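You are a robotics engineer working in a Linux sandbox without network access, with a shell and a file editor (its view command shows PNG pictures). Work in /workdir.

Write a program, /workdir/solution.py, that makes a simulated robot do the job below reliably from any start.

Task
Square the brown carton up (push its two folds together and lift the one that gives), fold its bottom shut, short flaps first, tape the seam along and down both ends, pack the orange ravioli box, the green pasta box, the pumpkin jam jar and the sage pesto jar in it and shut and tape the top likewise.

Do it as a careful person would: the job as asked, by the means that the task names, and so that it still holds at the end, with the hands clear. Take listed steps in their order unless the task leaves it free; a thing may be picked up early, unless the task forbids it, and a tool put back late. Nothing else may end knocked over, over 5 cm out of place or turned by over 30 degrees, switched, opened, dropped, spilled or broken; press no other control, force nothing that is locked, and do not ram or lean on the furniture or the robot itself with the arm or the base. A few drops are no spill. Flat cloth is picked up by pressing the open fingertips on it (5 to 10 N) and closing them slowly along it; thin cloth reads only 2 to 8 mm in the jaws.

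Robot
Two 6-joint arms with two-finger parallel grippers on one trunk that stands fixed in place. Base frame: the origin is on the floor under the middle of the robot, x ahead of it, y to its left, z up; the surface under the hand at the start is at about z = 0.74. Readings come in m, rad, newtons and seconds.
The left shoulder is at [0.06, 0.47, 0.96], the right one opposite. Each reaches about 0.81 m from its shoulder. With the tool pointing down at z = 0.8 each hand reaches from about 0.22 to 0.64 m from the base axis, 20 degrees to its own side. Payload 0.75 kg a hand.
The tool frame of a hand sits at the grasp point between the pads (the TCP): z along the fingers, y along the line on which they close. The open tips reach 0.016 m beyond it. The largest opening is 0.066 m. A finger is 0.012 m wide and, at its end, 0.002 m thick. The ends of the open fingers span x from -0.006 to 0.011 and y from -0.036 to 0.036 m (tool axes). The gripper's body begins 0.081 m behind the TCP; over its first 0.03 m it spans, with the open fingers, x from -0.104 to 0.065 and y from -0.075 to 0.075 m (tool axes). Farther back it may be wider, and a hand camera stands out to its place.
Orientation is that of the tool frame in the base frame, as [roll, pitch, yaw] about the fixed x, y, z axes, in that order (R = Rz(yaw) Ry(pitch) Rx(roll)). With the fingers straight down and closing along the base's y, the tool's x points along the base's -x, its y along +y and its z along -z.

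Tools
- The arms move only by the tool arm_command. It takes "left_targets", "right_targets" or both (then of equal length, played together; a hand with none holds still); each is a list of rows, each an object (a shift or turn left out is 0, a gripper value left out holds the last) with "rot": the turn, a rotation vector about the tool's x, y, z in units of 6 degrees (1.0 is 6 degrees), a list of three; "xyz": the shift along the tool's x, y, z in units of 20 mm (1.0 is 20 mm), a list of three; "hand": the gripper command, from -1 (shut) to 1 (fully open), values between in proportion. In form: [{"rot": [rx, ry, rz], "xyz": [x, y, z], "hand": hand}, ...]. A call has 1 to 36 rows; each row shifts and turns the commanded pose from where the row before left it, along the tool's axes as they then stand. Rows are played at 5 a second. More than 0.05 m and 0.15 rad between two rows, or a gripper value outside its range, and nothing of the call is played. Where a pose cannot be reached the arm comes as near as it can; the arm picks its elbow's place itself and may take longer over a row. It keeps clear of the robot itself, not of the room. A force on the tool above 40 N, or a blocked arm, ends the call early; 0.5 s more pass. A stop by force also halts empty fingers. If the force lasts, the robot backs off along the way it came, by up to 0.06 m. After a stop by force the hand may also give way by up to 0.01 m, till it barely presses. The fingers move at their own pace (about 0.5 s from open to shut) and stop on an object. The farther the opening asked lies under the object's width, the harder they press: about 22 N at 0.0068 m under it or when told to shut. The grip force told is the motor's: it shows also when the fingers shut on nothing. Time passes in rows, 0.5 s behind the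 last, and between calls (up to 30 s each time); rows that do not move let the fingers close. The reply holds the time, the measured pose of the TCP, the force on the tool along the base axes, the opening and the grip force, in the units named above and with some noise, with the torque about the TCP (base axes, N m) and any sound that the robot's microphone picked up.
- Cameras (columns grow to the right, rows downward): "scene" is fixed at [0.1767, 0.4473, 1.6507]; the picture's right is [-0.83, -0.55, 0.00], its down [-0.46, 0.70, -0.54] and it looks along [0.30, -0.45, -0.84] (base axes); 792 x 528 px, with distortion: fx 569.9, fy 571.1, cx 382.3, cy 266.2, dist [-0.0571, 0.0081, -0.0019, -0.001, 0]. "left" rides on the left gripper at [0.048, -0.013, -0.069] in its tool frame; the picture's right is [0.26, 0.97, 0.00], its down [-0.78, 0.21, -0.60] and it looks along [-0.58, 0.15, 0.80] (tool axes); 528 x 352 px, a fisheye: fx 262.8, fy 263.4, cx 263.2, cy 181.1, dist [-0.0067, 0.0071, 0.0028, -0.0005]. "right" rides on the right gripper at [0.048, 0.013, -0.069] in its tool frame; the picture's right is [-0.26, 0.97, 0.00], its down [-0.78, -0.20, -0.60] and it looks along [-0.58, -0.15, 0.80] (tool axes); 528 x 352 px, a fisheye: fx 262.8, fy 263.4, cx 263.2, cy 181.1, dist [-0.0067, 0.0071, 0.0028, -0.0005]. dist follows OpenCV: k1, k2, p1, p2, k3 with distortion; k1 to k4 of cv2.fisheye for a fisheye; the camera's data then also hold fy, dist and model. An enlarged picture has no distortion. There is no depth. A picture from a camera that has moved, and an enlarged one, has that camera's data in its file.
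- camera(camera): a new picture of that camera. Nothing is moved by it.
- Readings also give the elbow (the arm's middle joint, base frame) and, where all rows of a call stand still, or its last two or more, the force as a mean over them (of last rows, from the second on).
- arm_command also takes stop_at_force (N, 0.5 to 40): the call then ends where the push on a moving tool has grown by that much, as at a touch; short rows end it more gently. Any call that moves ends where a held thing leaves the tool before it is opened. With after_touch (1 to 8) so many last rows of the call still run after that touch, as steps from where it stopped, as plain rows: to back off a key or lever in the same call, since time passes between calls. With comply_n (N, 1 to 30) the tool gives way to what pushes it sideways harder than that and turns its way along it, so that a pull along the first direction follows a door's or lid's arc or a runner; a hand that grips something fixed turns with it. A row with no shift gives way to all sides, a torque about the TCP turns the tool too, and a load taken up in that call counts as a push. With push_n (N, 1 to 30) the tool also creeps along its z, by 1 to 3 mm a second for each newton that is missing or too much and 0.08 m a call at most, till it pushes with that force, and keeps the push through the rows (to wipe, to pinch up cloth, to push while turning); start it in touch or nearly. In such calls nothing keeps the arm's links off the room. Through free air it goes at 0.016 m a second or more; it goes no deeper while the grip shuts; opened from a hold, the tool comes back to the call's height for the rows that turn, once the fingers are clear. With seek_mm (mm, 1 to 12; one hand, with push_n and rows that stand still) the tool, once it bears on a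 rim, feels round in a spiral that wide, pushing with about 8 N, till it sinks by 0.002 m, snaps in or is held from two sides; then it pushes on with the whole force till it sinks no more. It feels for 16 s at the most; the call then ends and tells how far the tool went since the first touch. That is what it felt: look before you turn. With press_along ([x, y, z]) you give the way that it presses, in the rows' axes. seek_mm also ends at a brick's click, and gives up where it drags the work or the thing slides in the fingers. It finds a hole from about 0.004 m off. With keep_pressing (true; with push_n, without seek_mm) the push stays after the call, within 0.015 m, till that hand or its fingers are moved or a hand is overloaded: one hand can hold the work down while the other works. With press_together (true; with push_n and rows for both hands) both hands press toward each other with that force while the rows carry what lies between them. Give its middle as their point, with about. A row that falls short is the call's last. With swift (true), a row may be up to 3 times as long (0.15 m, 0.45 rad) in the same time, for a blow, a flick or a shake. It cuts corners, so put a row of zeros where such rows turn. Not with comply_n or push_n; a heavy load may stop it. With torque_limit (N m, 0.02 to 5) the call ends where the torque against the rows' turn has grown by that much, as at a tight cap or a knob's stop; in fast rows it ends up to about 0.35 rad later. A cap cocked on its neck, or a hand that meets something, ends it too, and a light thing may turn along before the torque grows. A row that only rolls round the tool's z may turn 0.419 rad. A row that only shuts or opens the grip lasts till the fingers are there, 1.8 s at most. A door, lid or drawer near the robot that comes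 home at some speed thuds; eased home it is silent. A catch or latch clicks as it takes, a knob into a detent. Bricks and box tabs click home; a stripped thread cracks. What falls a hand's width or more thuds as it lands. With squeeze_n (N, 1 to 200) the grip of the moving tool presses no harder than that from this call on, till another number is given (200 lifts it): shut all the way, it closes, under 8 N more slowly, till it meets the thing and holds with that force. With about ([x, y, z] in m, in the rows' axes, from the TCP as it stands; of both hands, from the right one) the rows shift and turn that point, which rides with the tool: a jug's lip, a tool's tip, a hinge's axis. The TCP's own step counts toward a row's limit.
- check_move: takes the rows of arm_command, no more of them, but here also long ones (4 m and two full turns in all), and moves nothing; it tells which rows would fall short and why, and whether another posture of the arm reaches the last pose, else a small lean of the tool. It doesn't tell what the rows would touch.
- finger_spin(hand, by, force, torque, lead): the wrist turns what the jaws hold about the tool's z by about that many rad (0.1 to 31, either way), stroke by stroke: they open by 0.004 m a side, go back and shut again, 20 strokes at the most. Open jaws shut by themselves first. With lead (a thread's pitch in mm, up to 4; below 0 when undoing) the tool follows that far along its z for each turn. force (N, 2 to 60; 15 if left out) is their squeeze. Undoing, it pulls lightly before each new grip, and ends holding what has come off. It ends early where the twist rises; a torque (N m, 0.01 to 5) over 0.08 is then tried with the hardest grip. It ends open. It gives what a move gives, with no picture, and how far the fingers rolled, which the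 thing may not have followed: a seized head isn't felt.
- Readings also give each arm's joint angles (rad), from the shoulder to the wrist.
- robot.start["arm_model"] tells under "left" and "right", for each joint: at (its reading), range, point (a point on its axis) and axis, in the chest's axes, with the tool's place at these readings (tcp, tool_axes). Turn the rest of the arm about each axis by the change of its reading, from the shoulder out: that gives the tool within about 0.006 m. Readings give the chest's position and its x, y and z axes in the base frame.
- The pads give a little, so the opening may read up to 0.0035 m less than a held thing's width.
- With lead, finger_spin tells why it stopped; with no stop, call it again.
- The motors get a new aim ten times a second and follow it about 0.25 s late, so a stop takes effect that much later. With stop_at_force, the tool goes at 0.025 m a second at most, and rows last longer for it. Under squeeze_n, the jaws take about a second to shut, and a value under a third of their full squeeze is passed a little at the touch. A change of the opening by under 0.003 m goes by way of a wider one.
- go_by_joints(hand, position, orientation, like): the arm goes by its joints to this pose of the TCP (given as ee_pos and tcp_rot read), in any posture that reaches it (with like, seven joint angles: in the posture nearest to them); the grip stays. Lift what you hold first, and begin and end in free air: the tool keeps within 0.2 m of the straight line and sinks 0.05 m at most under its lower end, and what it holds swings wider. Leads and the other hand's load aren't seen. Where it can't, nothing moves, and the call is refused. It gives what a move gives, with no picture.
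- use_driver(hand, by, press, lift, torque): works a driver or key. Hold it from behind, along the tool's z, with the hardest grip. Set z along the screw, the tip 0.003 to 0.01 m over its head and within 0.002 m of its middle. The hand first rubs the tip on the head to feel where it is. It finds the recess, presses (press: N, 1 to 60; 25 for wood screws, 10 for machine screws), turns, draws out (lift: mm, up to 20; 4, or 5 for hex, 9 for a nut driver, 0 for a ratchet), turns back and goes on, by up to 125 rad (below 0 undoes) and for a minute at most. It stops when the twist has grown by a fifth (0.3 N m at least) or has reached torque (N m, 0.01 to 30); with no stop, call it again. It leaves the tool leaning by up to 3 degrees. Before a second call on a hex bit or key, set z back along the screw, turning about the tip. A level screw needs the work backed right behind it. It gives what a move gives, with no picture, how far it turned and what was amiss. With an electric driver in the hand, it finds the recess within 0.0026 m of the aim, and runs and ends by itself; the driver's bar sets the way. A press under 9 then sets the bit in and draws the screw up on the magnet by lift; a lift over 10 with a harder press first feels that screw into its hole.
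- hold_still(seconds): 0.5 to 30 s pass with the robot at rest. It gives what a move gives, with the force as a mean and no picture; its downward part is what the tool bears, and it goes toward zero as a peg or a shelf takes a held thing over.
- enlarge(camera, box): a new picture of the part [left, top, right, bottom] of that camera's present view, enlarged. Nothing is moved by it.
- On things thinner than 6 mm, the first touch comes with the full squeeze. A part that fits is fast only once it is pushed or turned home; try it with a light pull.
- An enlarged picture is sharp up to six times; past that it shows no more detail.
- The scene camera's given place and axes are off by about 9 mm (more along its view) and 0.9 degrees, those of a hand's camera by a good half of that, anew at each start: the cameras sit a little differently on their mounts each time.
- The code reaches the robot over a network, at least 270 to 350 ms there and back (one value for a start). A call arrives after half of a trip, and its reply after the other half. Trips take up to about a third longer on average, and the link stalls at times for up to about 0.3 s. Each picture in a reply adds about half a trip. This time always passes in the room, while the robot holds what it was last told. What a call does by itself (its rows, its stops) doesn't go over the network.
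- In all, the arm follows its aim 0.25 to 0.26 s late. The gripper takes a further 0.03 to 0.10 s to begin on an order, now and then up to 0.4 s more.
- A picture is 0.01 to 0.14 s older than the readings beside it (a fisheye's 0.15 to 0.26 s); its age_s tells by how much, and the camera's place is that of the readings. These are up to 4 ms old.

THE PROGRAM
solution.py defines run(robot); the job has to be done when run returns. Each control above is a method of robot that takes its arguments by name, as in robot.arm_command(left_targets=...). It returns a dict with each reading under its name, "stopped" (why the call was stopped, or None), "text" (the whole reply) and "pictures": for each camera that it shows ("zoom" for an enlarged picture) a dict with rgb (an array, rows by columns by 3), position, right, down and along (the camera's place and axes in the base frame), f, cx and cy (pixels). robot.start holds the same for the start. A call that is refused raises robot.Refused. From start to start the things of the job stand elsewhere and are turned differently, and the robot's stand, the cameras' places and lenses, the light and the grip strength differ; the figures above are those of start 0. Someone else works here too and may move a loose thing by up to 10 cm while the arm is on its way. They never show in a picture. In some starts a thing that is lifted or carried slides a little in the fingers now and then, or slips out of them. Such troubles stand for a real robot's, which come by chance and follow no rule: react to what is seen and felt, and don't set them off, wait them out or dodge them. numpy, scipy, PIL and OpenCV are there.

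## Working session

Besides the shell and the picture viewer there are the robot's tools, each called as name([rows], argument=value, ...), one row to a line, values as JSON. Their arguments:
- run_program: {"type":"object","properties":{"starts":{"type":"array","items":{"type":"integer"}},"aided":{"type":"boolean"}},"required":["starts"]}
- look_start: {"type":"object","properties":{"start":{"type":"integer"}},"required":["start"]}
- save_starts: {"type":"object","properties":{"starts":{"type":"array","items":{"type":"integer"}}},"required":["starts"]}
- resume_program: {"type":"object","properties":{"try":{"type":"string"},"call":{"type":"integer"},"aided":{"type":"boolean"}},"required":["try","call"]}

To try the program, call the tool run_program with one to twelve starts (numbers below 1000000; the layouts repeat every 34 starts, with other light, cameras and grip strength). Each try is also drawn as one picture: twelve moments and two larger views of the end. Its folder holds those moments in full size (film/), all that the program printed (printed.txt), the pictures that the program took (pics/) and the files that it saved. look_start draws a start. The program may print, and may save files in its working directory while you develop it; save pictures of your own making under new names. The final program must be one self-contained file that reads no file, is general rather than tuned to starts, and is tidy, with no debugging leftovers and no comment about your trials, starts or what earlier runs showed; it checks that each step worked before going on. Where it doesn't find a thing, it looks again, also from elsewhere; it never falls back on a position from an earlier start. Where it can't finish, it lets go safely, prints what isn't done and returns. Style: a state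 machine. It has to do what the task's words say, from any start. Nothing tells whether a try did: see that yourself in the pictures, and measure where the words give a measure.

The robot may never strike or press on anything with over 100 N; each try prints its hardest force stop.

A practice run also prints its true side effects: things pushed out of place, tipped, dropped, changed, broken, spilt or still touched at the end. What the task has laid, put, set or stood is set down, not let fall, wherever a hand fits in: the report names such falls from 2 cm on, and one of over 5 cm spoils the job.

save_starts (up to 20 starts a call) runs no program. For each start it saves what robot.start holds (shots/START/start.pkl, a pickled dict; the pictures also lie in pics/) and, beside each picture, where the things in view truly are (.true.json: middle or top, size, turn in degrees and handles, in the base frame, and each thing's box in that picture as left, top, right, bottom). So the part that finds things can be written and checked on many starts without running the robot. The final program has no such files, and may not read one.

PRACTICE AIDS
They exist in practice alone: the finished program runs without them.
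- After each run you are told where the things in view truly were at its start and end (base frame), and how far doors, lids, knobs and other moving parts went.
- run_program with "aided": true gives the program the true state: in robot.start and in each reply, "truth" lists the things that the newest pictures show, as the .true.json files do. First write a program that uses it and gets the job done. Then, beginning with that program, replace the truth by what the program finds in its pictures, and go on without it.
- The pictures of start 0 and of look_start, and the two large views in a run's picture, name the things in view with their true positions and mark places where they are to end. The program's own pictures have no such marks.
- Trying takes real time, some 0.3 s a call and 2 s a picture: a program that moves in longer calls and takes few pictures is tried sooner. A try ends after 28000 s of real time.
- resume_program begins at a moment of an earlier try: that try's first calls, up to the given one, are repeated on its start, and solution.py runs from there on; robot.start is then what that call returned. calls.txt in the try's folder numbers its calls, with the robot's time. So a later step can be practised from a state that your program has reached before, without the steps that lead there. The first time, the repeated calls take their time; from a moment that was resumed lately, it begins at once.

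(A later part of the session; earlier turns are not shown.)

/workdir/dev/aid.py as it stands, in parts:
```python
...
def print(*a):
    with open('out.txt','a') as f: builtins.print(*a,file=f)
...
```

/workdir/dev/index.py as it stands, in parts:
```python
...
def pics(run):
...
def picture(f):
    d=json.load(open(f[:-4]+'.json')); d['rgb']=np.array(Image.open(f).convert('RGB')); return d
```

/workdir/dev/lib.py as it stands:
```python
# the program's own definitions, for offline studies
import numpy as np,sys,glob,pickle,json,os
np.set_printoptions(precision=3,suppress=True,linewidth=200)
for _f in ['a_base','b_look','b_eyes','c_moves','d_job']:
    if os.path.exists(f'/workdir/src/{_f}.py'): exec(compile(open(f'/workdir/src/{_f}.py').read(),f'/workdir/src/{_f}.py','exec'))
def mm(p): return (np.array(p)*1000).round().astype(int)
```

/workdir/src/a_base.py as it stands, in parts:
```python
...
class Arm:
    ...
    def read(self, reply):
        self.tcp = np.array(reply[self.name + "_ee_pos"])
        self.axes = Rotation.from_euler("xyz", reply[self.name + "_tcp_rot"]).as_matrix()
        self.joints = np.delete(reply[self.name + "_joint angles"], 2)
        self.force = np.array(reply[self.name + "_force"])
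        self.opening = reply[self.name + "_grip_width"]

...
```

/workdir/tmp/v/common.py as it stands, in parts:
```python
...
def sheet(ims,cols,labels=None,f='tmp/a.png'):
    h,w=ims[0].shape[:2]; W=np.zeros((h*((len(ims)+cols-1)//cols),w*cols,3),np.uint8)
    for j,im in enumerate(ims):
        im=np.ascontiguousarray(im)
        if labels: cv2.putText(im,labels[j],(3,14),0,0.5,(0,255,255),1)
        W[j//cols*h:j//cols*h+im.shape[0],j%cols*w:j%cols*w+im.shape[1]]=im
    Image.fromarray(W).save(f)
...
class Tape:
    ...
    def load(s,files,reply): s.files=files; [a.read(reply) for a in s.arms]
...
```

```bash
cd /workdir; cat dev/aid.py dev/truth_eyes.py mk o; cat tmp/v/common.py tmp/v/t3.py
```

```text
# ---- development only
import pickle, base64
np.set_printoptions(precision=3, suppress=True, linewidth=200)
import builtins
def print(*a):
    with open('out.txt','a') as f: builtins.print(*a,file=f)
SHOWGOODS=[0]; LOG=[]; SNAP=[]; TRUTH={}; SEEN={}; COUNT=[0]
def mm(p): return (np.array(p)*1000).round().astype(int)
def pack(o):
    if isinstance(o,(Place,Aim)) or type(o).__name__ in globals().get('PLAIN',()): return {'__c':type(o).__name__,**{k:pack(v) for k,v in vars(o).items()}}
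    if isinstance(o,dict): return {k:pack(v) for k,v in o.items()}
    if isinstance(o,(list,tuple)): return type(o)(pack(v) for v in o)
    return o
def unpack(o):
    if isinstance(o,dict) and '__c' in o:
        x=object.__new__(globals()[o['__c']]); vars(x).update({k:unpack(v) for k,v in o.items() if k!='__c'}); return x
    if isinstance(o,dict): return {k:unpack(v) for k,v in o.items()}
    if isinstance(o,(list,tuple)): return type(o)(unpack(v) for v in o)
    return o
def memory(job):
    own=lambda o:pack({k:v for k,v in vars(o).items() if not isinstance(v,(Rig,Arm,Eyes)) and k!='robot'})
    return pickle.dumps({'job':own(job),'eyes':own(job.eyes),'left':own(job.left),'right':own(job.right),'n':COUNT[0],'seen':SEEN})
_call=Rig.call
def call(self,control,**k):
    r=_call(self,control,**k); COUNT[0]+=1
    if 'truth' in r and r.get('pictures'): TRUTH.clear(); TRUTH.update({t['name']:t for t in r['truth']}); SEEN.update(TRUTH)
    LOG.append((COUNT[0],control,{a:b for a,b in k.items() if not a.endswith('targets')},{a:b for a,b in r.items() if a!='pictures'},{a.name:(a.aim.point,a.point,a.sag) for a in self.arms}))
    odd=[l[:140] for l in r['text'].split('\n') if l and not l.startswith(('left_','right_','chest','clock','stopped: None','stopped: no','stops so far','pic','left joints','right joints'))]
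    if control in('arm_command','go_by_joints') and (odd or r['stopped']): print('  !',COUNT[0],[o for o in odd if not o.startswith('stopped')],(r['stopped'] or '')[:90])
    if 'clock' in r: self.clock=r['clock']
    return r
Rig.call=call
def true_box():
    T=TRUTH; g=lambda k:T.get('brown carton'+k); W=[np.array(g(k)['centre']) if g(k) else None for k in('',' back wall',' left wall',' right wall')]
    if all(w is None for w in W): return None
    if g('') and g('')['tilt']<30 or g('') and g('')['tilt']>150: v=turn(Z,g('')['yaw'])@-X
    elif W[2] is not None and W[3] is not None: v=unit(level(W[2]-W[3]))
    elif g(''): v=turn(Z,g('')['yaw'])@-X
    else:
        k=[k for k in(' back wall',' left wall',' right wall') if g(k)][0]; v=unit(level(np.array(g(k)['centre'])-g(k)['pivot'])+1e-9)
        if k!=' back wall': v=np.cross(Z,v)
    if v@[-0.4,0.9,0]<0: v=-v
    if W[2] is not None and W[3] is not None: c=(W[2]+W[3])/2
    elif W[0] is not None and W[1] is not None: c=(W[0]+W[1])/2
    elif W[0] is not None and g('')['tilt']<10:
        a=corner(); c=W[0]-v*0.075*cos(a)+Z*(0.075*sin(a)+0.0018)
    elif W[1] is not None and corner()<10: c=W[1]+v*0.075-Z*0.005
    elif W[2] is not None and corner()<10: c=W[2]-v*0.11-Z*0.002
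    else: return None
    return Place(c,heading(v)-90)
def status():
    s=''.join(f" {''.join(w[0] for w in n.split()[2:])}={x['now']:.0f}" for n,x in sorted(TRUTH.items()) if 'now' in x and (abs(x['now'])>1.5) and not ('bottom' in n and abs(x['now']-90)<1.5 or 'wall' in n and abs(x['now']-89.5)<1) and 'back wall' not in n and 'right wall' not in n)
    b=true_box()
    if b: s+=''.join(f" {n[:2]}{mm(b.local(x['centre']))}t{x.get('tilt',0):.0f}" for n,x in TRUTH.items() if n in BERTHS and SHOWGOODS[0] and norm(b.local(x['centre'])[:2])<0.13)
    k=TRUTH.get('brown carton',{})
    return s+(f" | {mm(b.middle)} {b.yaw:.0f}" if b else ' | ?')+f" t{k.get('tilt')}"
def note(self,tag,*v):
    SHOWGOODS[0]=tag=='out'
    if tag not in globals().get('QUIET',()) and self.state in globals().get('WATCH',(self.state,)):
        self.rig.call('camera',camera='scene')
        print(f"[{COUNT[0]}] {tag}",*[mm(x) if np.abs(x).max()<2 else np.round(x) for x in v],*([gunline(self),status().split('|')[1]] if gunline(self) else [status(),'e',*[mm(a.point-a.aim.point) for a in self.rig.arms]]))
def gunline(self):
    if self.right.work is TIP or np.allclose(self.right.work,TIP) or 'red tape gun' not in TRUTH: return ''
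    h=true_hold(self.right); b=true_box() or self.box; r=self.right.tcp+self.right.axes@h.roller
    g=TRUTH['red tape gun']; d=unit(np.array(g['centre'])-g['handles'][0]); rake=np.degrees(np.arctan2(-d@b.v,-d[2]))-10.6
    return f"roller {mm(b.local(r)-Z*0.054)} rake {rake:.0f} tw {wrap(heading(d)-heading(-b.v)):.0f},{g['tilt']} slip {mm(h.roller-self.right.work)} F{np.round(self.right.force@b.axes).astype(int)}"
class Hold:
    def __init__(s,axes,roller): s.axes,s.roller=axes,np.array(roller)
GUN_ROLLER=np.array([0.1415,-0.0505,0])
def true_hold(arm):
    g=TRUTH['red tape gun']; p,R=arm.tcp,arm.axes; c=R.T@(np.array(g['centre'])-p); hd=R.T@(np.array(g['handles'][0])-p); d=unit(c-hd)
    G=turn(Z,180)@rotation(Y*np.arctan2(d[2],d[0]))@np.diag([-1.,1,-1]); G=G@rotation(Z*(np.arcsin(d@G[:,1])-np.arctan2(0.0167,0.0893)))
    return Hold(G,(c+hd)/2+G@(GUN_ROLLER-[-0.0446,-0.0083,0]))
Job.note=note
def run(robot):
    job=Job(robot); SEEN.update({t['name']:t for t in robot.start.get('truth',[])}); job.rig.clock=robot.start['clock']
    if 'RESUME' in globals():
        m=pickle.loads(base64.b64decode(RESUME)); COUNT[0]=m['n']; SEEN.update(m['seen'])
        for k,o in(('job',job),('eyes',job.eyes),('left',job.left),('right',job.right)): vars(o).update(unpack(m[k]))
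    if 'JUMP' in globals(): job.state=JUMP
    try:
        while job.state and not (job.state==globals().get('STOP') and SNAP):
            SNAP.append((COUNT[0],job.state,memory(job))); was=job.state; job.step(); SHOWGOODS[0]=0
            print(f'== {was} done [{COUNT[0]}] {job.rig.clock:.0f}s',status())
        SNAP.append((COUNT[0],job.state,memory(job)))
    except Trouble as t: print('TROUBLE',t)
    finally: pickle.dump({'log':LOG,'snap':SNAP},open('log.pkl','wb'))


class Eyes:
    def __init__(self, rig): self.rig=rig
    def snap(self,c='scene'): self.rig.call('camera',camera=c)
    def look(self,*targets,distance=0.42,scene=True):
        rig=self.rig; rig.rise(CLEAR,[a for a,t in zip(rig.arms,targets) if t is not None])
        rig.enter([None if t is None else viewing(a,np.array(t),distance) for a,t in zip(rig.arms,targets)])
        T={}
        for c in [a.name for a,t in zip(rig.arms,targets) if t is not None]+['scene']*scene: self.snap(c); T.update(TRUTH)
        TRUTH.update(T)
    def glance(self):
        self.snap('left'); self.snap('right')
    def board_and_gun(self):
        self.look([0.43,0.2,0.76],[0.42,-0.52,0.77],distance=0.45,scene=False)
        t=SEEN['gift board']; g=SEEN['red tape gun']; return Place(at_height(t['centre'],TABLE),t['yaw']),Place(g['centre'],g['yaw'])
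    def table_edge(self,flat): return min(0.31,flat.middle[0]-0.15)
    def carton(self,guess,arms=None):
        flat=guess.corner<40; t=at_height(guess.middle,TABLE) if flat else guess.middle+0.02*Z
        self.look(*[t if a in (arms or self.rig.arms) else None for a in self.rig.arms],distance=0.52 if flat else 0.42); b=true_box()
        if b is None: raise Trouble('carton unseen')
        if abs(b.middle[2]-(guess.stance if guess.stance!=LYING else TABLE+0.004+0.075*sin(corner())))>0.015: raise Trouble('carton height')
        c=Carton(b,guess.stance,corner(),guess.flaps)
        for n,x in TRUTH.items():
            if 'flap' in n and guess.stance!=LYING and x['pivot'][2]>guess.stance:
                l=c.local(np.array(x['pivot'])); c.flaps[(0 if l[0]<0 else 1) if 'front' in n or 'back' in n else (2 if l[1]>0 else 3)]=x['now']
        print('   carton',mm(b.middle),round(b.yaw),'off',mm(c.middle-guess.middle)[:2],round(b.yaw-guess.yaw),round(c.corner),c.flaps.round().astype(int))
        return c
    def goods(self,names,board):
        self.look(board.point(0,-0.04,0.03),None,distance=0.42,scene=False); self.rig.enter((resting(self.rig.left),None))
        return {n:Good(n,SEEN[n]['centre'],SEEN[n]['yaw']) for n in names}
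    def good(self,g,arm):
        self.snap(arm.name); n=Good(g.name,SEEN[g.name]['centre'],SEEN[g.name]['yaw'])
        if norm(n.middle-g.middle)>0.005: print('MOVED',mm(n.middle-g.middle))
        return n
    def gun(self,guess):
        self.look(None,guess.middle,distance=0.36,scene=False); t=SEEN['red tape gun']; print('   gun',mm(t['centre']-guess.middle),round(t['yaw']-guess.yaw),t['tilt']); return Place(t['centre'],t['yaw'])
    def roller(self,box,expected):
        self.snap('left'); self.snap('scene'); a=self.rig.right
        if 'red tape gun' not in TRUTH: print('gun unseen'); return expected
        b=true_box() or box
        return box.point(*b.local(a.tcp+a.axes@true_hold(a).roller))


def corner():
    for T in(TRUTH,SEEN):
        for k in('left','right'):
            if f'brown carton {k} wall' in T: return T[f'brown carton {k} wall']['now']
    return 85
#!/usr/bin/env python3
# mk [-r RUN STATE[:k]] [-s STOP] [-j JUMP] [-w watch,states] [-t] extra files...
import sys,glob,pickle,py_compile,os,base64
os.chdir('/workdir'); a=sys.argv[1:]; head=''; eyes='src/b_eyes.py'
while a and a[0].startswith('-'):
    o=a.pop(0)
    if o=='-r':
        run=sorted(glob.glob(f'runs/{a.pop(0)}*'))[-1]; name,_,k=a.pop(0).partition(':')
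        n,st,m=[s for s in pickle.load(open(run+'/log.pkl','rb'))['snap'] if s[1]==name][int(k or 0)]
        head+=f'RESUME={base64.b64encode(m)!r}\n'; print('resume',run,'call',n); open('tmp/resume','w').write(f'{run} {n}')
    if o=='-s': head+=f'STOP={a.pop(0)!r}\n'
    if o=='-j': head+=f'JUMP={a.pop(0)!r}\n'
    if o=='-w': head+=f'WATCH={a.pop(0).split(",")!r}\n'
    if o=='-t': eyes='dev/truth_eyes.py'
open('solution.py','w').write(''.join(open(f).read() for f in['src/a_base.py','src/b_look.py',eyes,'src/c_moves.py','src/d_job.py','dev/aid.py']+a)+head)
py_compile.compile('solution.py',doraise=True)
#!/bin/bash
# o RUN [from-pattern] [lines] [width]
for d in runs/$1*; do echo "--- $d"; tr -s ' ' < $d/out.txt | sed 's/\[ /[/g; s/\. / /g; s/\.\]/]/g; s/ e \[.*//; s/the force on the tool passed its limit at//; s/(the readings.*//; s/stopped in //' | awk -v p="${2:-.}" '$0~p{f=1} f' | grep -v "survey done\|draw_near done\|goal .0 0 0\|^ ! [0-9]* ..heard: rip.. $" | cut -c1-${4:-130} | head -${3:-30}; done
import os; os.chdir('/workdir'); os.environ['OMP_NUM_THREADS']='1'; os.environ['OPENBLAS_NUM_THREADS']='1'
exec(open('dev/lib.py').read()); exec(open('dev/index.py').read())
import time; cv2.setNumThreads(1)
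from multiprocessing import Pool
LOOKS=[o for o in pickle.load(open('tmp/v/looks.pkl','rb')) if not(o['call']==7 and o['state']=='survey')]
def draw(view,shape,col=(0,255,0),k=2,im=None):
    if im is None: im=cv2.resize(view.rgb,None,fx=k,fy=k,interpolation=cv2.INTER_CUBIC)
    for p in view.trace(shape)[1]: cv2.circle(im,tuple(np.rint((p+0.5)*k-0.5).astype(int).tolist()),1,col,-1)
    return im
def crop(view,im,shape,size=230,k=2):
    c=view.project(shape.middle); x,y=(np.clip(c-size/2,0,np.array(view.free.shape[::-1])-size)*k).astype(int)
    return im[y:y+size*k,x:x+size*k]
def sheet(ims,cols,labels=None,f='tmp/a.png'):
    h,w=ims[0].shape[:2]; W=np.zeros((h*((len(ims)+cols-1)//cols),w*cols,3),np.uint8)
    for j,im in enumerate(ims):
        im=np.ascontiguousarray(im)
        if labels: cv2.putText(im,labels[j],(3,14),0,0.5,(0,255,255),1)
        W[j//cols*h:j//cols*h+im.shape[0],j%cols*w:j%cols*w+im.shape[1]]=im
    Image.fromarray(W).save(f)
_vi=View.__init__
def vi(s,arm,pic): _vi(s,arm,pic); s.rgb=pic['rgb']
View.__init__=vi
class Tape:
    """a rig that replays pictures"""
    def __init__(s): s.arms=s.left,s.right=Arm('left'),Arm('right')
    def load(s,files,reply): s.files=files; [a.read(reply) for a in s.arms]
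    def call(s,c,camera): return {'pictures':{camera:picture(s.files[camera])}}
    def rise(s,*a): pass
    def enter(s,*a): pass
viewing=lambda *a:None
def ratios(sight,shape):
    out=[]
    for v in sight.views:
        f,l=v.support(shape); t=v.tint[v.cover(shape)&v.free]; out.append((f/max(l,1),t.mean() if t.size else 0,l))
    return np.min(out,0)
exec(open('/workdir/tmp/v/common.py').read())
Sight.shows=lambda s,*a,**k:True
def seq(run):
    rig=Tape(); E=Eyes(rig); out=[]; hist=[]
    for i,o in enumerate(LOOKS):
        if o['run']!=run: continue
        rng=np.random.default_rng(i); rig.load(o['files'],o['reply']); arms=[a for a in rig.arms if a.name in o['files']]
        T=o['values'].copy(); flat=T[3]<12; ly=o['stance']==LYING; st=o['state']
        if o['stance']==UPRIGHT: T[3]=180-T[3]
        g=T+rng.normal(size=8)*[0.015,0.015,12 if flat else 6,0 if flat else 6,*[0 if ly else 2 if T[4+k]>85 or abs(T[4+k])<5 else 12 for k in range(4)]]
        if st in('hold_flaps','fold_far_flap'): g[5:]=90
        g=Carton(Place([*g[:2],0],g[2]),o['stance'],g[3],g[4:]); t=time.time()
        S=E.look(arms,g.middle,0.4)
        for v in S.views: E.tables[v.arm.name]=v.table_warmth(carton_shape(g.stance)(g.values))
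        r=E.tinted(S,'carton').locate_carton(g,range(-30,31,10),[2] if flat else g.corner+np.array([-12,0,12])).values
        F=carton_shape(o['stance'])(r); q=ratios(S,F)
        if q[0]>0.45: E.learn(S)
        out.append((i,(r,r-T,q,time.time()-t,[crop(v,draw(v,F),F) for v in S.views],S.errors)))
        hist.append((o['call'],E.errors,E.doubt,dict(E.tables),{k:list(v) for k,v in E.shifts.items()}))
    pickle.dump(hist,open(f'tmp/v/eyes_{run}.pkl','wb'))
    return out
runs=sorted({o['run'] for o in LOOKS if any(__import__('re').match(p,o['run']) for p in sys.argv[1].split(','))})
with Pool(2) as p: R=sum(p.map(seq,runs,1),[])
pickle.dump(([r[0] for r in R],[r[1] for r in R]),open('tmp/v/res.pkl','wb'))
```

```bash
cd /workdir; cat dev/lib.py dev/index.py dev/pics.py dev/ed.py; ls runs | tail -40; ls runs/060_start*/ | head -20; ls tmp/v
```

```text
# the program's own definitions, for offline studies
import numpy as np,sys,glob,pickle,json,os
np.set_printoptions(precision=3,suppress=True,linewidth=200)
for _f in ['a_base','b_look','b_eyes','c_moves','d_job']:
    if os.path.exists(f'/workdir/src/{_f}.py'): exec(compile(open(f'/workdir/src/{_f}.py').read(),f'/workdir/src/{_f}.py','exec'))
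def mm(p): return (np.array(p)*1000).round().astype(int)
# index of pictures with truth: pics(run) -> list of dict(call,cam,file,state,truth,reply)
import glob,pickle,json,numpy as np
from PIL import Image
def pics(run):
    L=pickle.load(open(run+'/log.pkl','rb')); log=L['log']; snap=L['snap']
    es=[e for e in log if e[1] in('camera','enlarge')]
    fs=sorted((f for f in glob.glob(run+'/pics/*.png') if not f.split('/')[-1].startswith('000')),key=lambda f:int(f.split('/')[-1].split('_')[0]))
    out=[]; byn={e[0]:e for e in log}
    for e,f in zip(es[::-1],fs[::-1]):
        st=[s for s in snap if s[0]<e[0]][-1]; n=e[0]
        while n in byn and 'left_ee_pos' not in byn[n][3]: n-=1
        out.append(dict(run=run,call=e[0],cam=e[2]['camera'],file=f,state=st[1],memory=st[2],truth={t['name']:t for t in e[3].get('truth',[])},reply=byn[n][3] if n in byn else None))
    return out[::-1]
def picture(f):
    d=json.load(open(f[:-4]+'.json')); d['rgb']=np.array(Image.open(f).convert('RGB')); return d
# pics.py RUN cols width crop(l,t,r,b or -) calls... : pictures of those calls -> tmp/a.png
import sys,glob,pickle
from PIL import Image,ImageDraw
run=sorted(glob.glob(f'/workdir/runs/{sys.argv[1]}*'))[-1]; cols=int(sys.argv[2]); w=int(sys.argv[3]); crop=None if sys.argv[4]=='-' else tuple(map(int,sys.argv[4].split(',')))
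calls=[e[0] for e in pickle.load(open(run+'/log.pkl','rb'))['log'] if e[1] in('camera','enlarge')]
fs=sorted(f for f in glob.glob(run+'/pics/*.png') if not f.split('/')[-1].startswith('000')); M=dict(zip(calls[::-1],fs[::-1]))
ims=[]
for a in sys.argv[5:]:
    for n in ([k for k in calls if int(a.split("-")[0])<=k<=int(a.split("-")[1])] if "-" in a else [min(calls,key=lambda k:abs(k-int(a)))]):
        im=Image.open(M[n]).convert('RGB')
        if crop and 'scene' in M[n]: im=im.crop(crop)
        im=im.resize((w,int(w*im.height/im.width)),Image.LANCZOS); ImageDraw.Draw(im).text((2,2),str(n),fill=(0,255,0),font_size=16); ims.append(im)
h=max(i.height for i in ims); W=Image.new('RGB',(cols*w,h*((len(ims)+cols-1)//cols)))
for j,im in enumerate(ims): W.paste(im,((j%cols)*w,(j//cols)*h))
W.save('/workdir/tmp/a.png')
def sub(f,a,b,n=1):
    s=open(f).read(); assert s.count(a)>=1,(f,a); open(f,'w').write(s.replace(a,b,n))
def between(f,a,b,new):
    s=open(f).read(); i=s.index(a); j=s.index(b,i) if b else len(s); open(f,'w').write(s[:i]+new+s[j:])
A,B,C,D='src/a_base.py','src/b_eyes.py','src/c_moves.py','src/d_job.py'
055_start27
055_start3
055_start5
055_start9
056_start0
056_start1
056_start14
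056_start19
056_start23
056_start24
056_start27
056_start3
056_start5
056_start9
057_start1
057_start14
058_start0
058_start1
058_start14
058_start23
058_start27
058_start3
058_start5
058_start9
059_start0
059_start1
059_start14
059_start23
059_start27
059_start3
059_start5
059_start9
060_start0
060_start1
060_start14
060_start23
060_start27
060_start3
060_start5
060_start9
runs/060_start0/:
calls.txt
film
film.png
log.pkl
out.txt
pics
printed.txt
solution.py

runs/060_start1/:
calls.txt
film
film.png
log.pkl
out.txt
pics
printed.txt
solution.py

camerr.pkl
common.py
core.py
data.py
eyes_054_start19.pkl
eyes_055_start0.pkl
eyes_055_start11.pkl
eyes_055_start24.pkl
eyes_060_start0.pkl
eyes_060_start1.pkl
eyes_060_start14.pkl
eyes_060_start23.pkl
eyes_060_start27.pkl
eyes_060_start3.pkl
eyes_060_start5.pkl
eyes_060_start9.pkl
looks.pkl
m1.py
m2.py
m3.py
rep.py
res.pkl
rows.pkl
show.py
sights.pkl
t1.py
t2.py
t3.py
t4.py
t5.py
t6.py
t7.py
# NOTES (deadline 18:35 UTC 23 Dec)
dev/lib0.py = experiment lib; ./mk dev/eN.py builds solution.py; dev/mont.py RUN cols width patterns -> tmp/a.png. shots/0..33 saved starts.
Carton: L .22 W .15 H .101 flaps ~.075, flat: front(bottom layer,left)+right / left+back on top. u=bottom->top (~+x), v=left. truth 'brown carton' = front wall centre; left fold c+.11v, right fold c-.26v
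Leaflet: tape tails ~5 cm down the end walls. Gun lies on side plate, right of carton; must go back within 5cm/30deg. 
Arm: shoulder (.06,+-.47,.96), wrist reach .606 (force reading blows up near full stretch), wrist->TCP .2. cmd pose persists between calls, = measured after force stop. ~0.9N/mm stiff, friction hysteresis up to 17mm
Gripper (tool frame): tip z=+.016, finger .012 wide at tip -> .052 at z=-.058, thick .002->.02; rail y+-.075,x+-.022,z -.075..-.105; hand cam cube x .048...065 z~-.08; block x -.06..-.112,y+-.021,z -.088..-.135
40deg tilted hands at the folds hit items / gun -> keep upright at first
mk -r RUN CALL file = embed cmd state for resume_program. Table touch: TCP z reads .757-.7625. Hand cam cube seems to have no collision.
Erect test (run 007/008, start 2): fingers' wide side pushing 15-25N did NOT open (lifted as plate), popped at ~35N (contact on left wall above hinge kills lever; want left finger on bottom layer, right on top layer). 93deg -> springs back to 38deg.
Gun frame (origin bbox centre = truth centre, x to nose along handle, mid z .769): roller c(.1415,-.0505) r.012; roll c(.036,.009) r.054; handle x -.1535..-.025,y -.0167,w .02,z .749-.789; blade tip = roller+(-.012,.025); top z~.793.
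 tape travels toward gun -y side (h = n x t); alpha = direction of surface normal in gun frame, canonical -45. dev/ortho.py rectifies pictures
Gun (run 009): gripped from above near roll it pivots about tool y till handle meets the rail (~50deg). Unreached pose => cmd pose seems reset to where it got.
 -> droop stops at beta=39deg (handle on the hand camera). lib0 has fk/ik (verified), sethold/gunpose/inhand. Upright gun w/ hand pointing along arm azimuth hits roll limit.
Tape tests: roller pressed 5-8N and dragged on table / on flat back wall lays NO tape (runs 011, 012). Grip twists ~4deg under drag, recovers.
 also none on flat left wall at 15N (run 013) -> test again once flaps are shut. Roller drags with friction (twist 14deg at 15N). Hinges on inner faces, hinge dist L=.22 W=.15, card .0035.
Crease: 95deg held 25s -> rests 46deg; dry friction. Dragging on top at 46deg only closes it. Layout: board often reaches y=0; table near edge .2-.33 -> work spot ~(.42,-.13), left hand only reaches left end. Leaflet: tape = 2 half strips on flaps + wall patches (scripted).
Rail in lean plane (25deg) lands on jars 11cm away (46N spike). Near items: rail parallel to fold, lean<=25. Long thinking costs real time (check date).
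```

```bash
cd /workdir; cat > tmp/v/idx.py <<'E'
exec(open('/workdir/tmp/v/common.py').read())
R=['054_start19','055_start0','055_start11','055_start24']+[r.split('/')[-1] for r in sorted(glob.glob('runs/060*'))]
P={}
for r in R:
    P[r]=[{k:v for k,v in p.items() if k!='memory'} for p in pics('runs/'+r) if p['cam']!='scene']
pickle.dump(P,open('tmp/v/pics.pkl','wb'))
import collections
for r in ['055_start0','060_start1']:
    print(r,[(p['call'],p['cam'][0],p['state']) for p in P[r]])
E
python3 tmp/v/idx.py
```

```text
055_start0 [(3, 'l', 'survey'), (4, 'r', 'survey'), (7, 'l', 'survey'), (8, 'r', 'survey'), (20, 'l', 'draw_near'), (21, 'r', 'draw_near'), (25, 'l', 'square_up'), (26, 'r', 'square_up'), (59, 'l', 'square_up'), (60, 'r', 'square_up'), (79, 'l', 'true_up'), (80, 'r', 'true_up'), (96, 'l', 'true_up'), (97, 'r', 'true_up'), (100, 'l', 'line_up'), (101, 'r', 'line_up'), (115, 'l', 'line_up'), (116, 'r', 'line_up'), (131, 'l', 'fold_long_flaps'), (132, 'r', 'fold_long_flaps'), (159, 'l', 'fold_long_flaps'), (160, 'r', 'fold_long_flaps'), (186, 'r', 'hold_flaps'), (189, 'r', 'fetch_gun'), (192, 'r', 'fetch_gun'), (196, 'r', 'fetch_gun'), (198, 'r', 'tape_start'), (202, 'l', 'tape_start'), (203, 'r', 'tape_start'), (205, 'l', 'tape_start'), (245, 'l', 'tape_start'), (270, 'l', 'tape_start'), (301, 'l', 'tape_end'), (347, 'r', 'return_gun'), (350, 'l', 'return_gun'), (351, 'r', 'return_gun'), (354, 'l', 'turn_over'), (355, 'r', 'turn_over'), (370, 'l', 'turn_over'), (371, 'r', 'turn_over'), (393, 'l', 'spread_flaps'), (394, 'r', 'spread_flaps'), (409, 'l', 'next_good'), (410, 'r', 'next_good'), (413, 'l', 'next_good'), (419, 'l', 'bring_near'), (422, 'l', 'bring_near'), (435, 'l', 'next_good'), (436, 'r', 'next_good'), (439, 'l', 'next_good'), (443, 'r', 'pack'),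 (445, 'r', 'pack'), (455, 'r', 'pack'), (463, 'l', 'next_good'), (464, 'r', 'next_good'), (467, 'l', 'next_good'), (471, 'l', 'bring_near'), (473, 'l', 'bring_near'), (486, 'l', 'next_good'), (487, 'r', 'next_good'), (490, 'l', 'next_good'), (494, 'r', 'pack'), (496, 'r', 'pack'), (505, 'r', 'pack'), (513, 'l', 'next_good'), (514, 'r', 'next_good'), (517, 'l', 'next_good'), (523, 'l', 'bring_near'), (526, 'l', 'bring_near'), (541, 'l', 'next_good'), (542, 'r', 'next_good'), (545, 'l', 'next_good'), (549, 'r', 'pack'), (551, 'r', 'pack'), (562, 'r', 'pack'), (570, 'l', 'next_good'), (571, 'r', 'next_good'), (574, 'l', 'next_good'), (580, 'l', 'bring_near'), (583, 'l', 'bring_near'), (596, 'l', 'next_good'), (597, 'r', 'next_good'), (600, 'l', 'next_good'), (606, 'r', 'pack'), (609, 'r', 'pack'), (619, 'r', 'pack'), (627, 'l', 'next_good'), (628, 'r', 'next_good'), (641, 'l', 'next_good'), (642, 'r', 'next_good'), (657, 'l', 'fold_long_flaps'), (658, 'r', 'fold_long_flaps'), (685, 'l', 'fold_long_flaps'), (686, 'r', 'fold_long_flaps'), (713, 'r', 'hold_flaps'), (716, 'r', 'fetch_gun'), (719, 'r', 'fetch_gun'), (723, 'r', 'fetch_gun'), (725, 'r', 'tape_start'), (730, 'l', 'tape_start'), (731, 'r', 'tape_start'), (733, 'l', 'tape_start')]
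060_start1 [(3, 'l', 'survey'), (4, 'r', 'survey'), (7, 'l', 'survey'), (8, 'r', 'survey'), (12, 'l', 'square_up'), (13, 'r', 'square_up'), (48, 'l', 'square_up'), (49, 'r', 'square_up'), (66, 'l', 'line_up'), (67, 'r', 'line_up'), (77, 'l', 'line_up'), (78, 'r', 'line_up'), (91, 'l', 'line_up'), (92, 'r', 'line_up'), (106, 'l', 'line_up'), (107, 'r', 'line_up'), (119, 'l', 'line_up'), (120, 'r', 'line_up'), (137, 'l', 'fold_short_flap'), (138, 'r', 'fold_short_flap'), (153, 'l', 'fold_short_flap'), (154, 'r', 'fold_short_flap'), (189, 'r', 'fold_far_flap'), (219, 'r', 'hold_flaps'), (222, 'r', 'fetch_gun'), (225, 'r', 'fetch_gun'), (231, 'r', 'fetch_gun'), (238, 'l', 'tape_start'), (277, 'l', 'tape_start'), (300, 'l', 'tape_start'), (320, 'l', 'tape_start'), (405, 'r', 'return_gun'), (408, 'l', 'return_gun'), (409, 'r', 'return_gun'), (422, 'l', 'turn_over'), (423, 'r', 'turn_over'), (445, 'l', 'spread_flap'), (446, 'r', 'spread_flap'), (461, 'l', 'spread_flap'), (462, 'r', 'spread_flap')]
```

```bash
cd /workdir; cat > tmp/v/s1.py <<'E'
exec(open('/workdir/tmp/v/common.py').read())
P=pickle.load(open('tmp/v/pics.pkl','rb'))
ims=[];lab=[]
for r in ['060_start1','060_start14','060_start23','060_start27']:
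    for p in P[r]:
        if p['state']=='survey' and p['call'] in(7,8): ims.append(picture(p['file'])['rgb']); lab.append(r[4:]+' '+str(p['call']))
    f=[p for p in P[r] if p['state']=='fetch_gun']; ims.append(picture(f[1]['file'])['rgb']); lab.append('close')
sheet(ims,3,lab)
E
python3 tmp/v/s1.py
```

```text
(no output)
```

View /workdir/tmp/a.png

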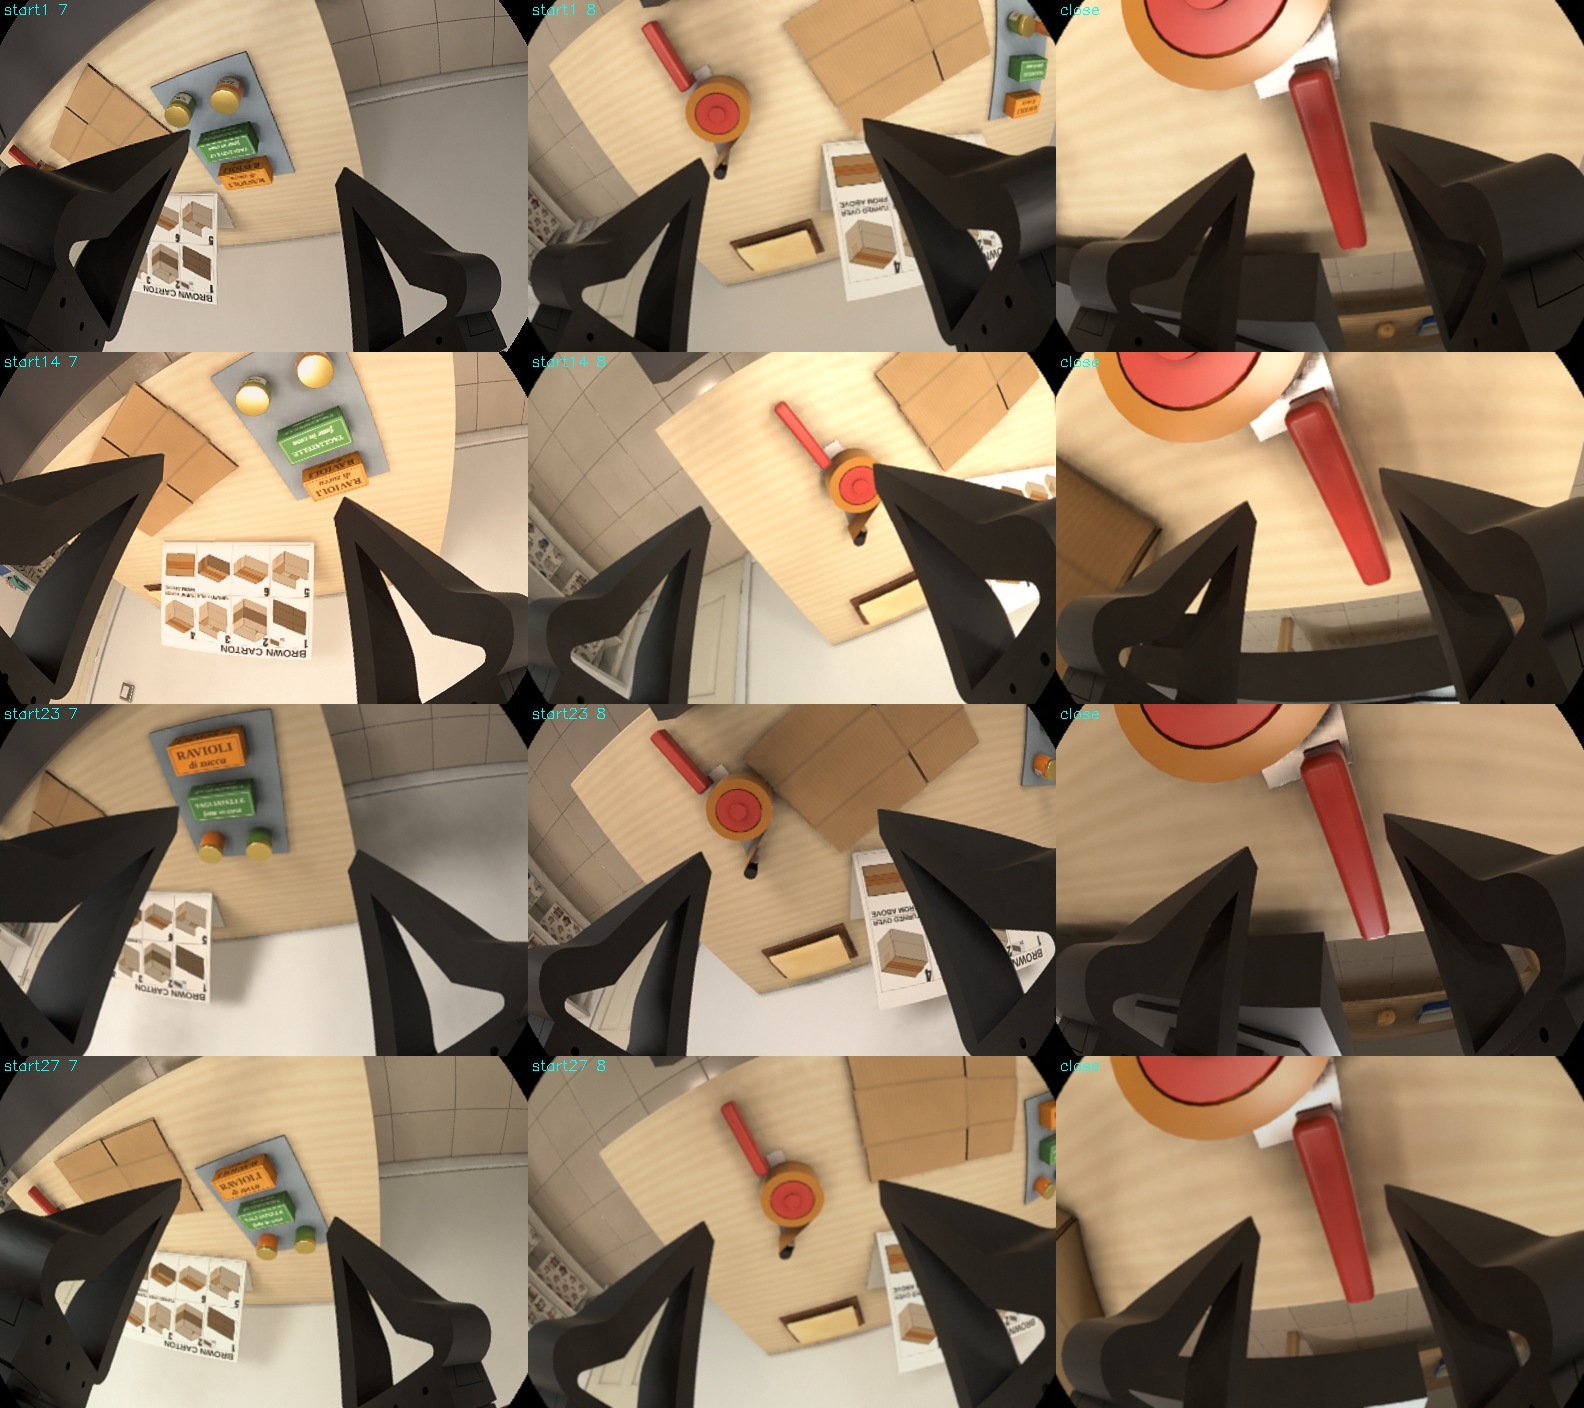

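```bash
cd /workdir; cat > tmp/v/s2.py <<'E'
exec(open('/workdir/tmp/v/common.py').read())
P=pickle.load(open('tmp/v/pics.pkl','rb'))
ims=[];lab=[]
for r,cs in [('060_start1',[12,13]),('055_start0',[413,419,422,443,445,455,517,523,526,549,551,562,627,628])]:
    for p in P[r]:
        if p['call'] in cs: ims.append(cv2.resize(picture(p['file'])['rgb'],None,fx=.75,fy=.75,interpolation=cv2.INTER_AREA)); lab.append(str(p['call'])+p['cam'][0])
sheet(ims,4,lab)
E
python3 tmp/v/s2.py
```

```text
(no output)
```

View /workdir/tmp/a.png

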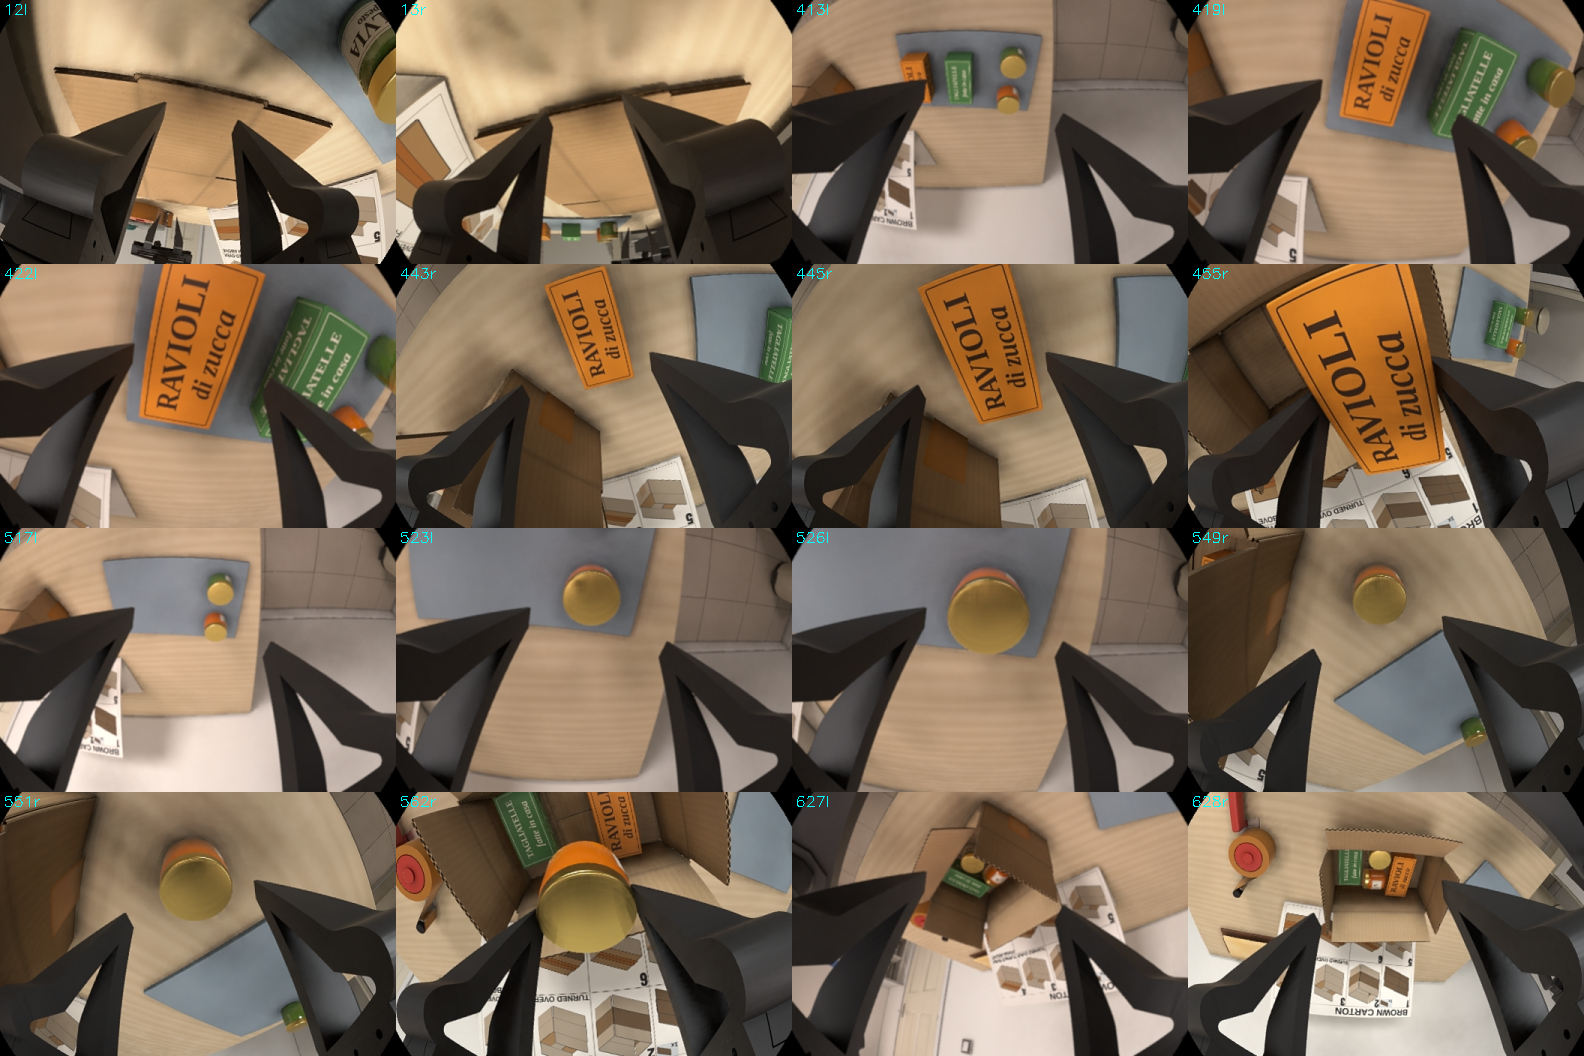

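```bash
cd /workdir; cat > tmp/v/s3.py <<'E'
exec(open('/workdir/tmp/v/common.py').read())
S=pickle.load(open('tmp/v/sights.pkl','rb')); print(len(S)); print({k:(v if k!='reply' else '') for k,v in S[0].items()}); print([(i,s['file'][5:16],s.get('call')) for i,s in enumerate(S)])
P=pickle.load(open('tmp/v/pics.pkl','rb'))
ims=[];lab=[]
for r in ['060_start1','060_start14','060_start27']:
    for p in P[r]:
        if p['state']=='tape_start': ims.append(cv2.resize(picture(p['file'])['rgb'],None,fx=.8,fy=.8,interpolation=cv2.INTER_AREA)); lab.append(str(p['call'])+p['cam'][0])
sheet(ims,4,lab)
E
python3 tmp/v/s3.py
```

```text
52
{'run': '058_start0', 'call': 372, 'file': 'runs/058_start0/pics/403_left.png', 'reply': '', 'box': [np.float64(0.382), np.float64(-0.204), 42.1014232007183, 92.4, 90, 90, 90, 90], 'roller': array([ 0.486, -0.312,  0.957]), 'axes': array([[-0.516,  0.363, -0.776],
       [ 0.687, -0.366, -0.628],
       [-0.512, -0.857, -0.061]]), 'held': array([ 0.479, -0.314,  0.945]), 'z': np.float64(0.865)}
[(0, '058_start0/', 372), (1, '058_start0/', 423), (2, '058_start0/', 450), (3, '058_start0/', 471), (4, '058_start1/', 271), (5, '058_start1/', 338), (6, '058_start1/', 363), (7, '058_start1/', 384), (8, '058_start23', 205), (9, '058_start23', 253), (10, '058_start23', 272), (11, '058_start23', 290), (12, '058_start27', 204), (13, '058_start27', 255), (14, '058_start27', 282), (15, '058_start27', 305), (16, '059_start1/', 221), (17, '059_start1/', 331), (18, '059_start1/', 352), (19, '059_start1/', 373), (20, '059_start14', 220), (21, '059_start14', 254), (22, '059_start14', 326), (23, '059_start14', 342), (24, '060_start0/', 223), (25, '060_start0/', 261), (26, '060_start0/', 284), (27, '060_start0/', 306), (28, '060_start1/', 238), (29, '060_start1/',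 277), (30, '060_start1/', 300), (31, '060_start1/', 320), (32, '060_start14', 225), (33, '060_start14', 261), (34, '060_start14', 287), (35, '060_start14', 306), (36, '060_start23', 220), (37, '060_start23', 256), (38, '060_start23', 279), (39, '060_start23', 298), (40, '060_start27', 213), (41, '060_start27', 250), (42, '060_start27', 282), (43, '060_start27', 304), (44, '060_start3/', 270), (45, '060_start3/', 305), (46, '060_start3/', 326), (47, '060_start3/', 347), (48, '060_start5/', 222), (49, '060_start5/', 264), (50, '060_start5/', 287), (51, '060_start5/', 306)]
```

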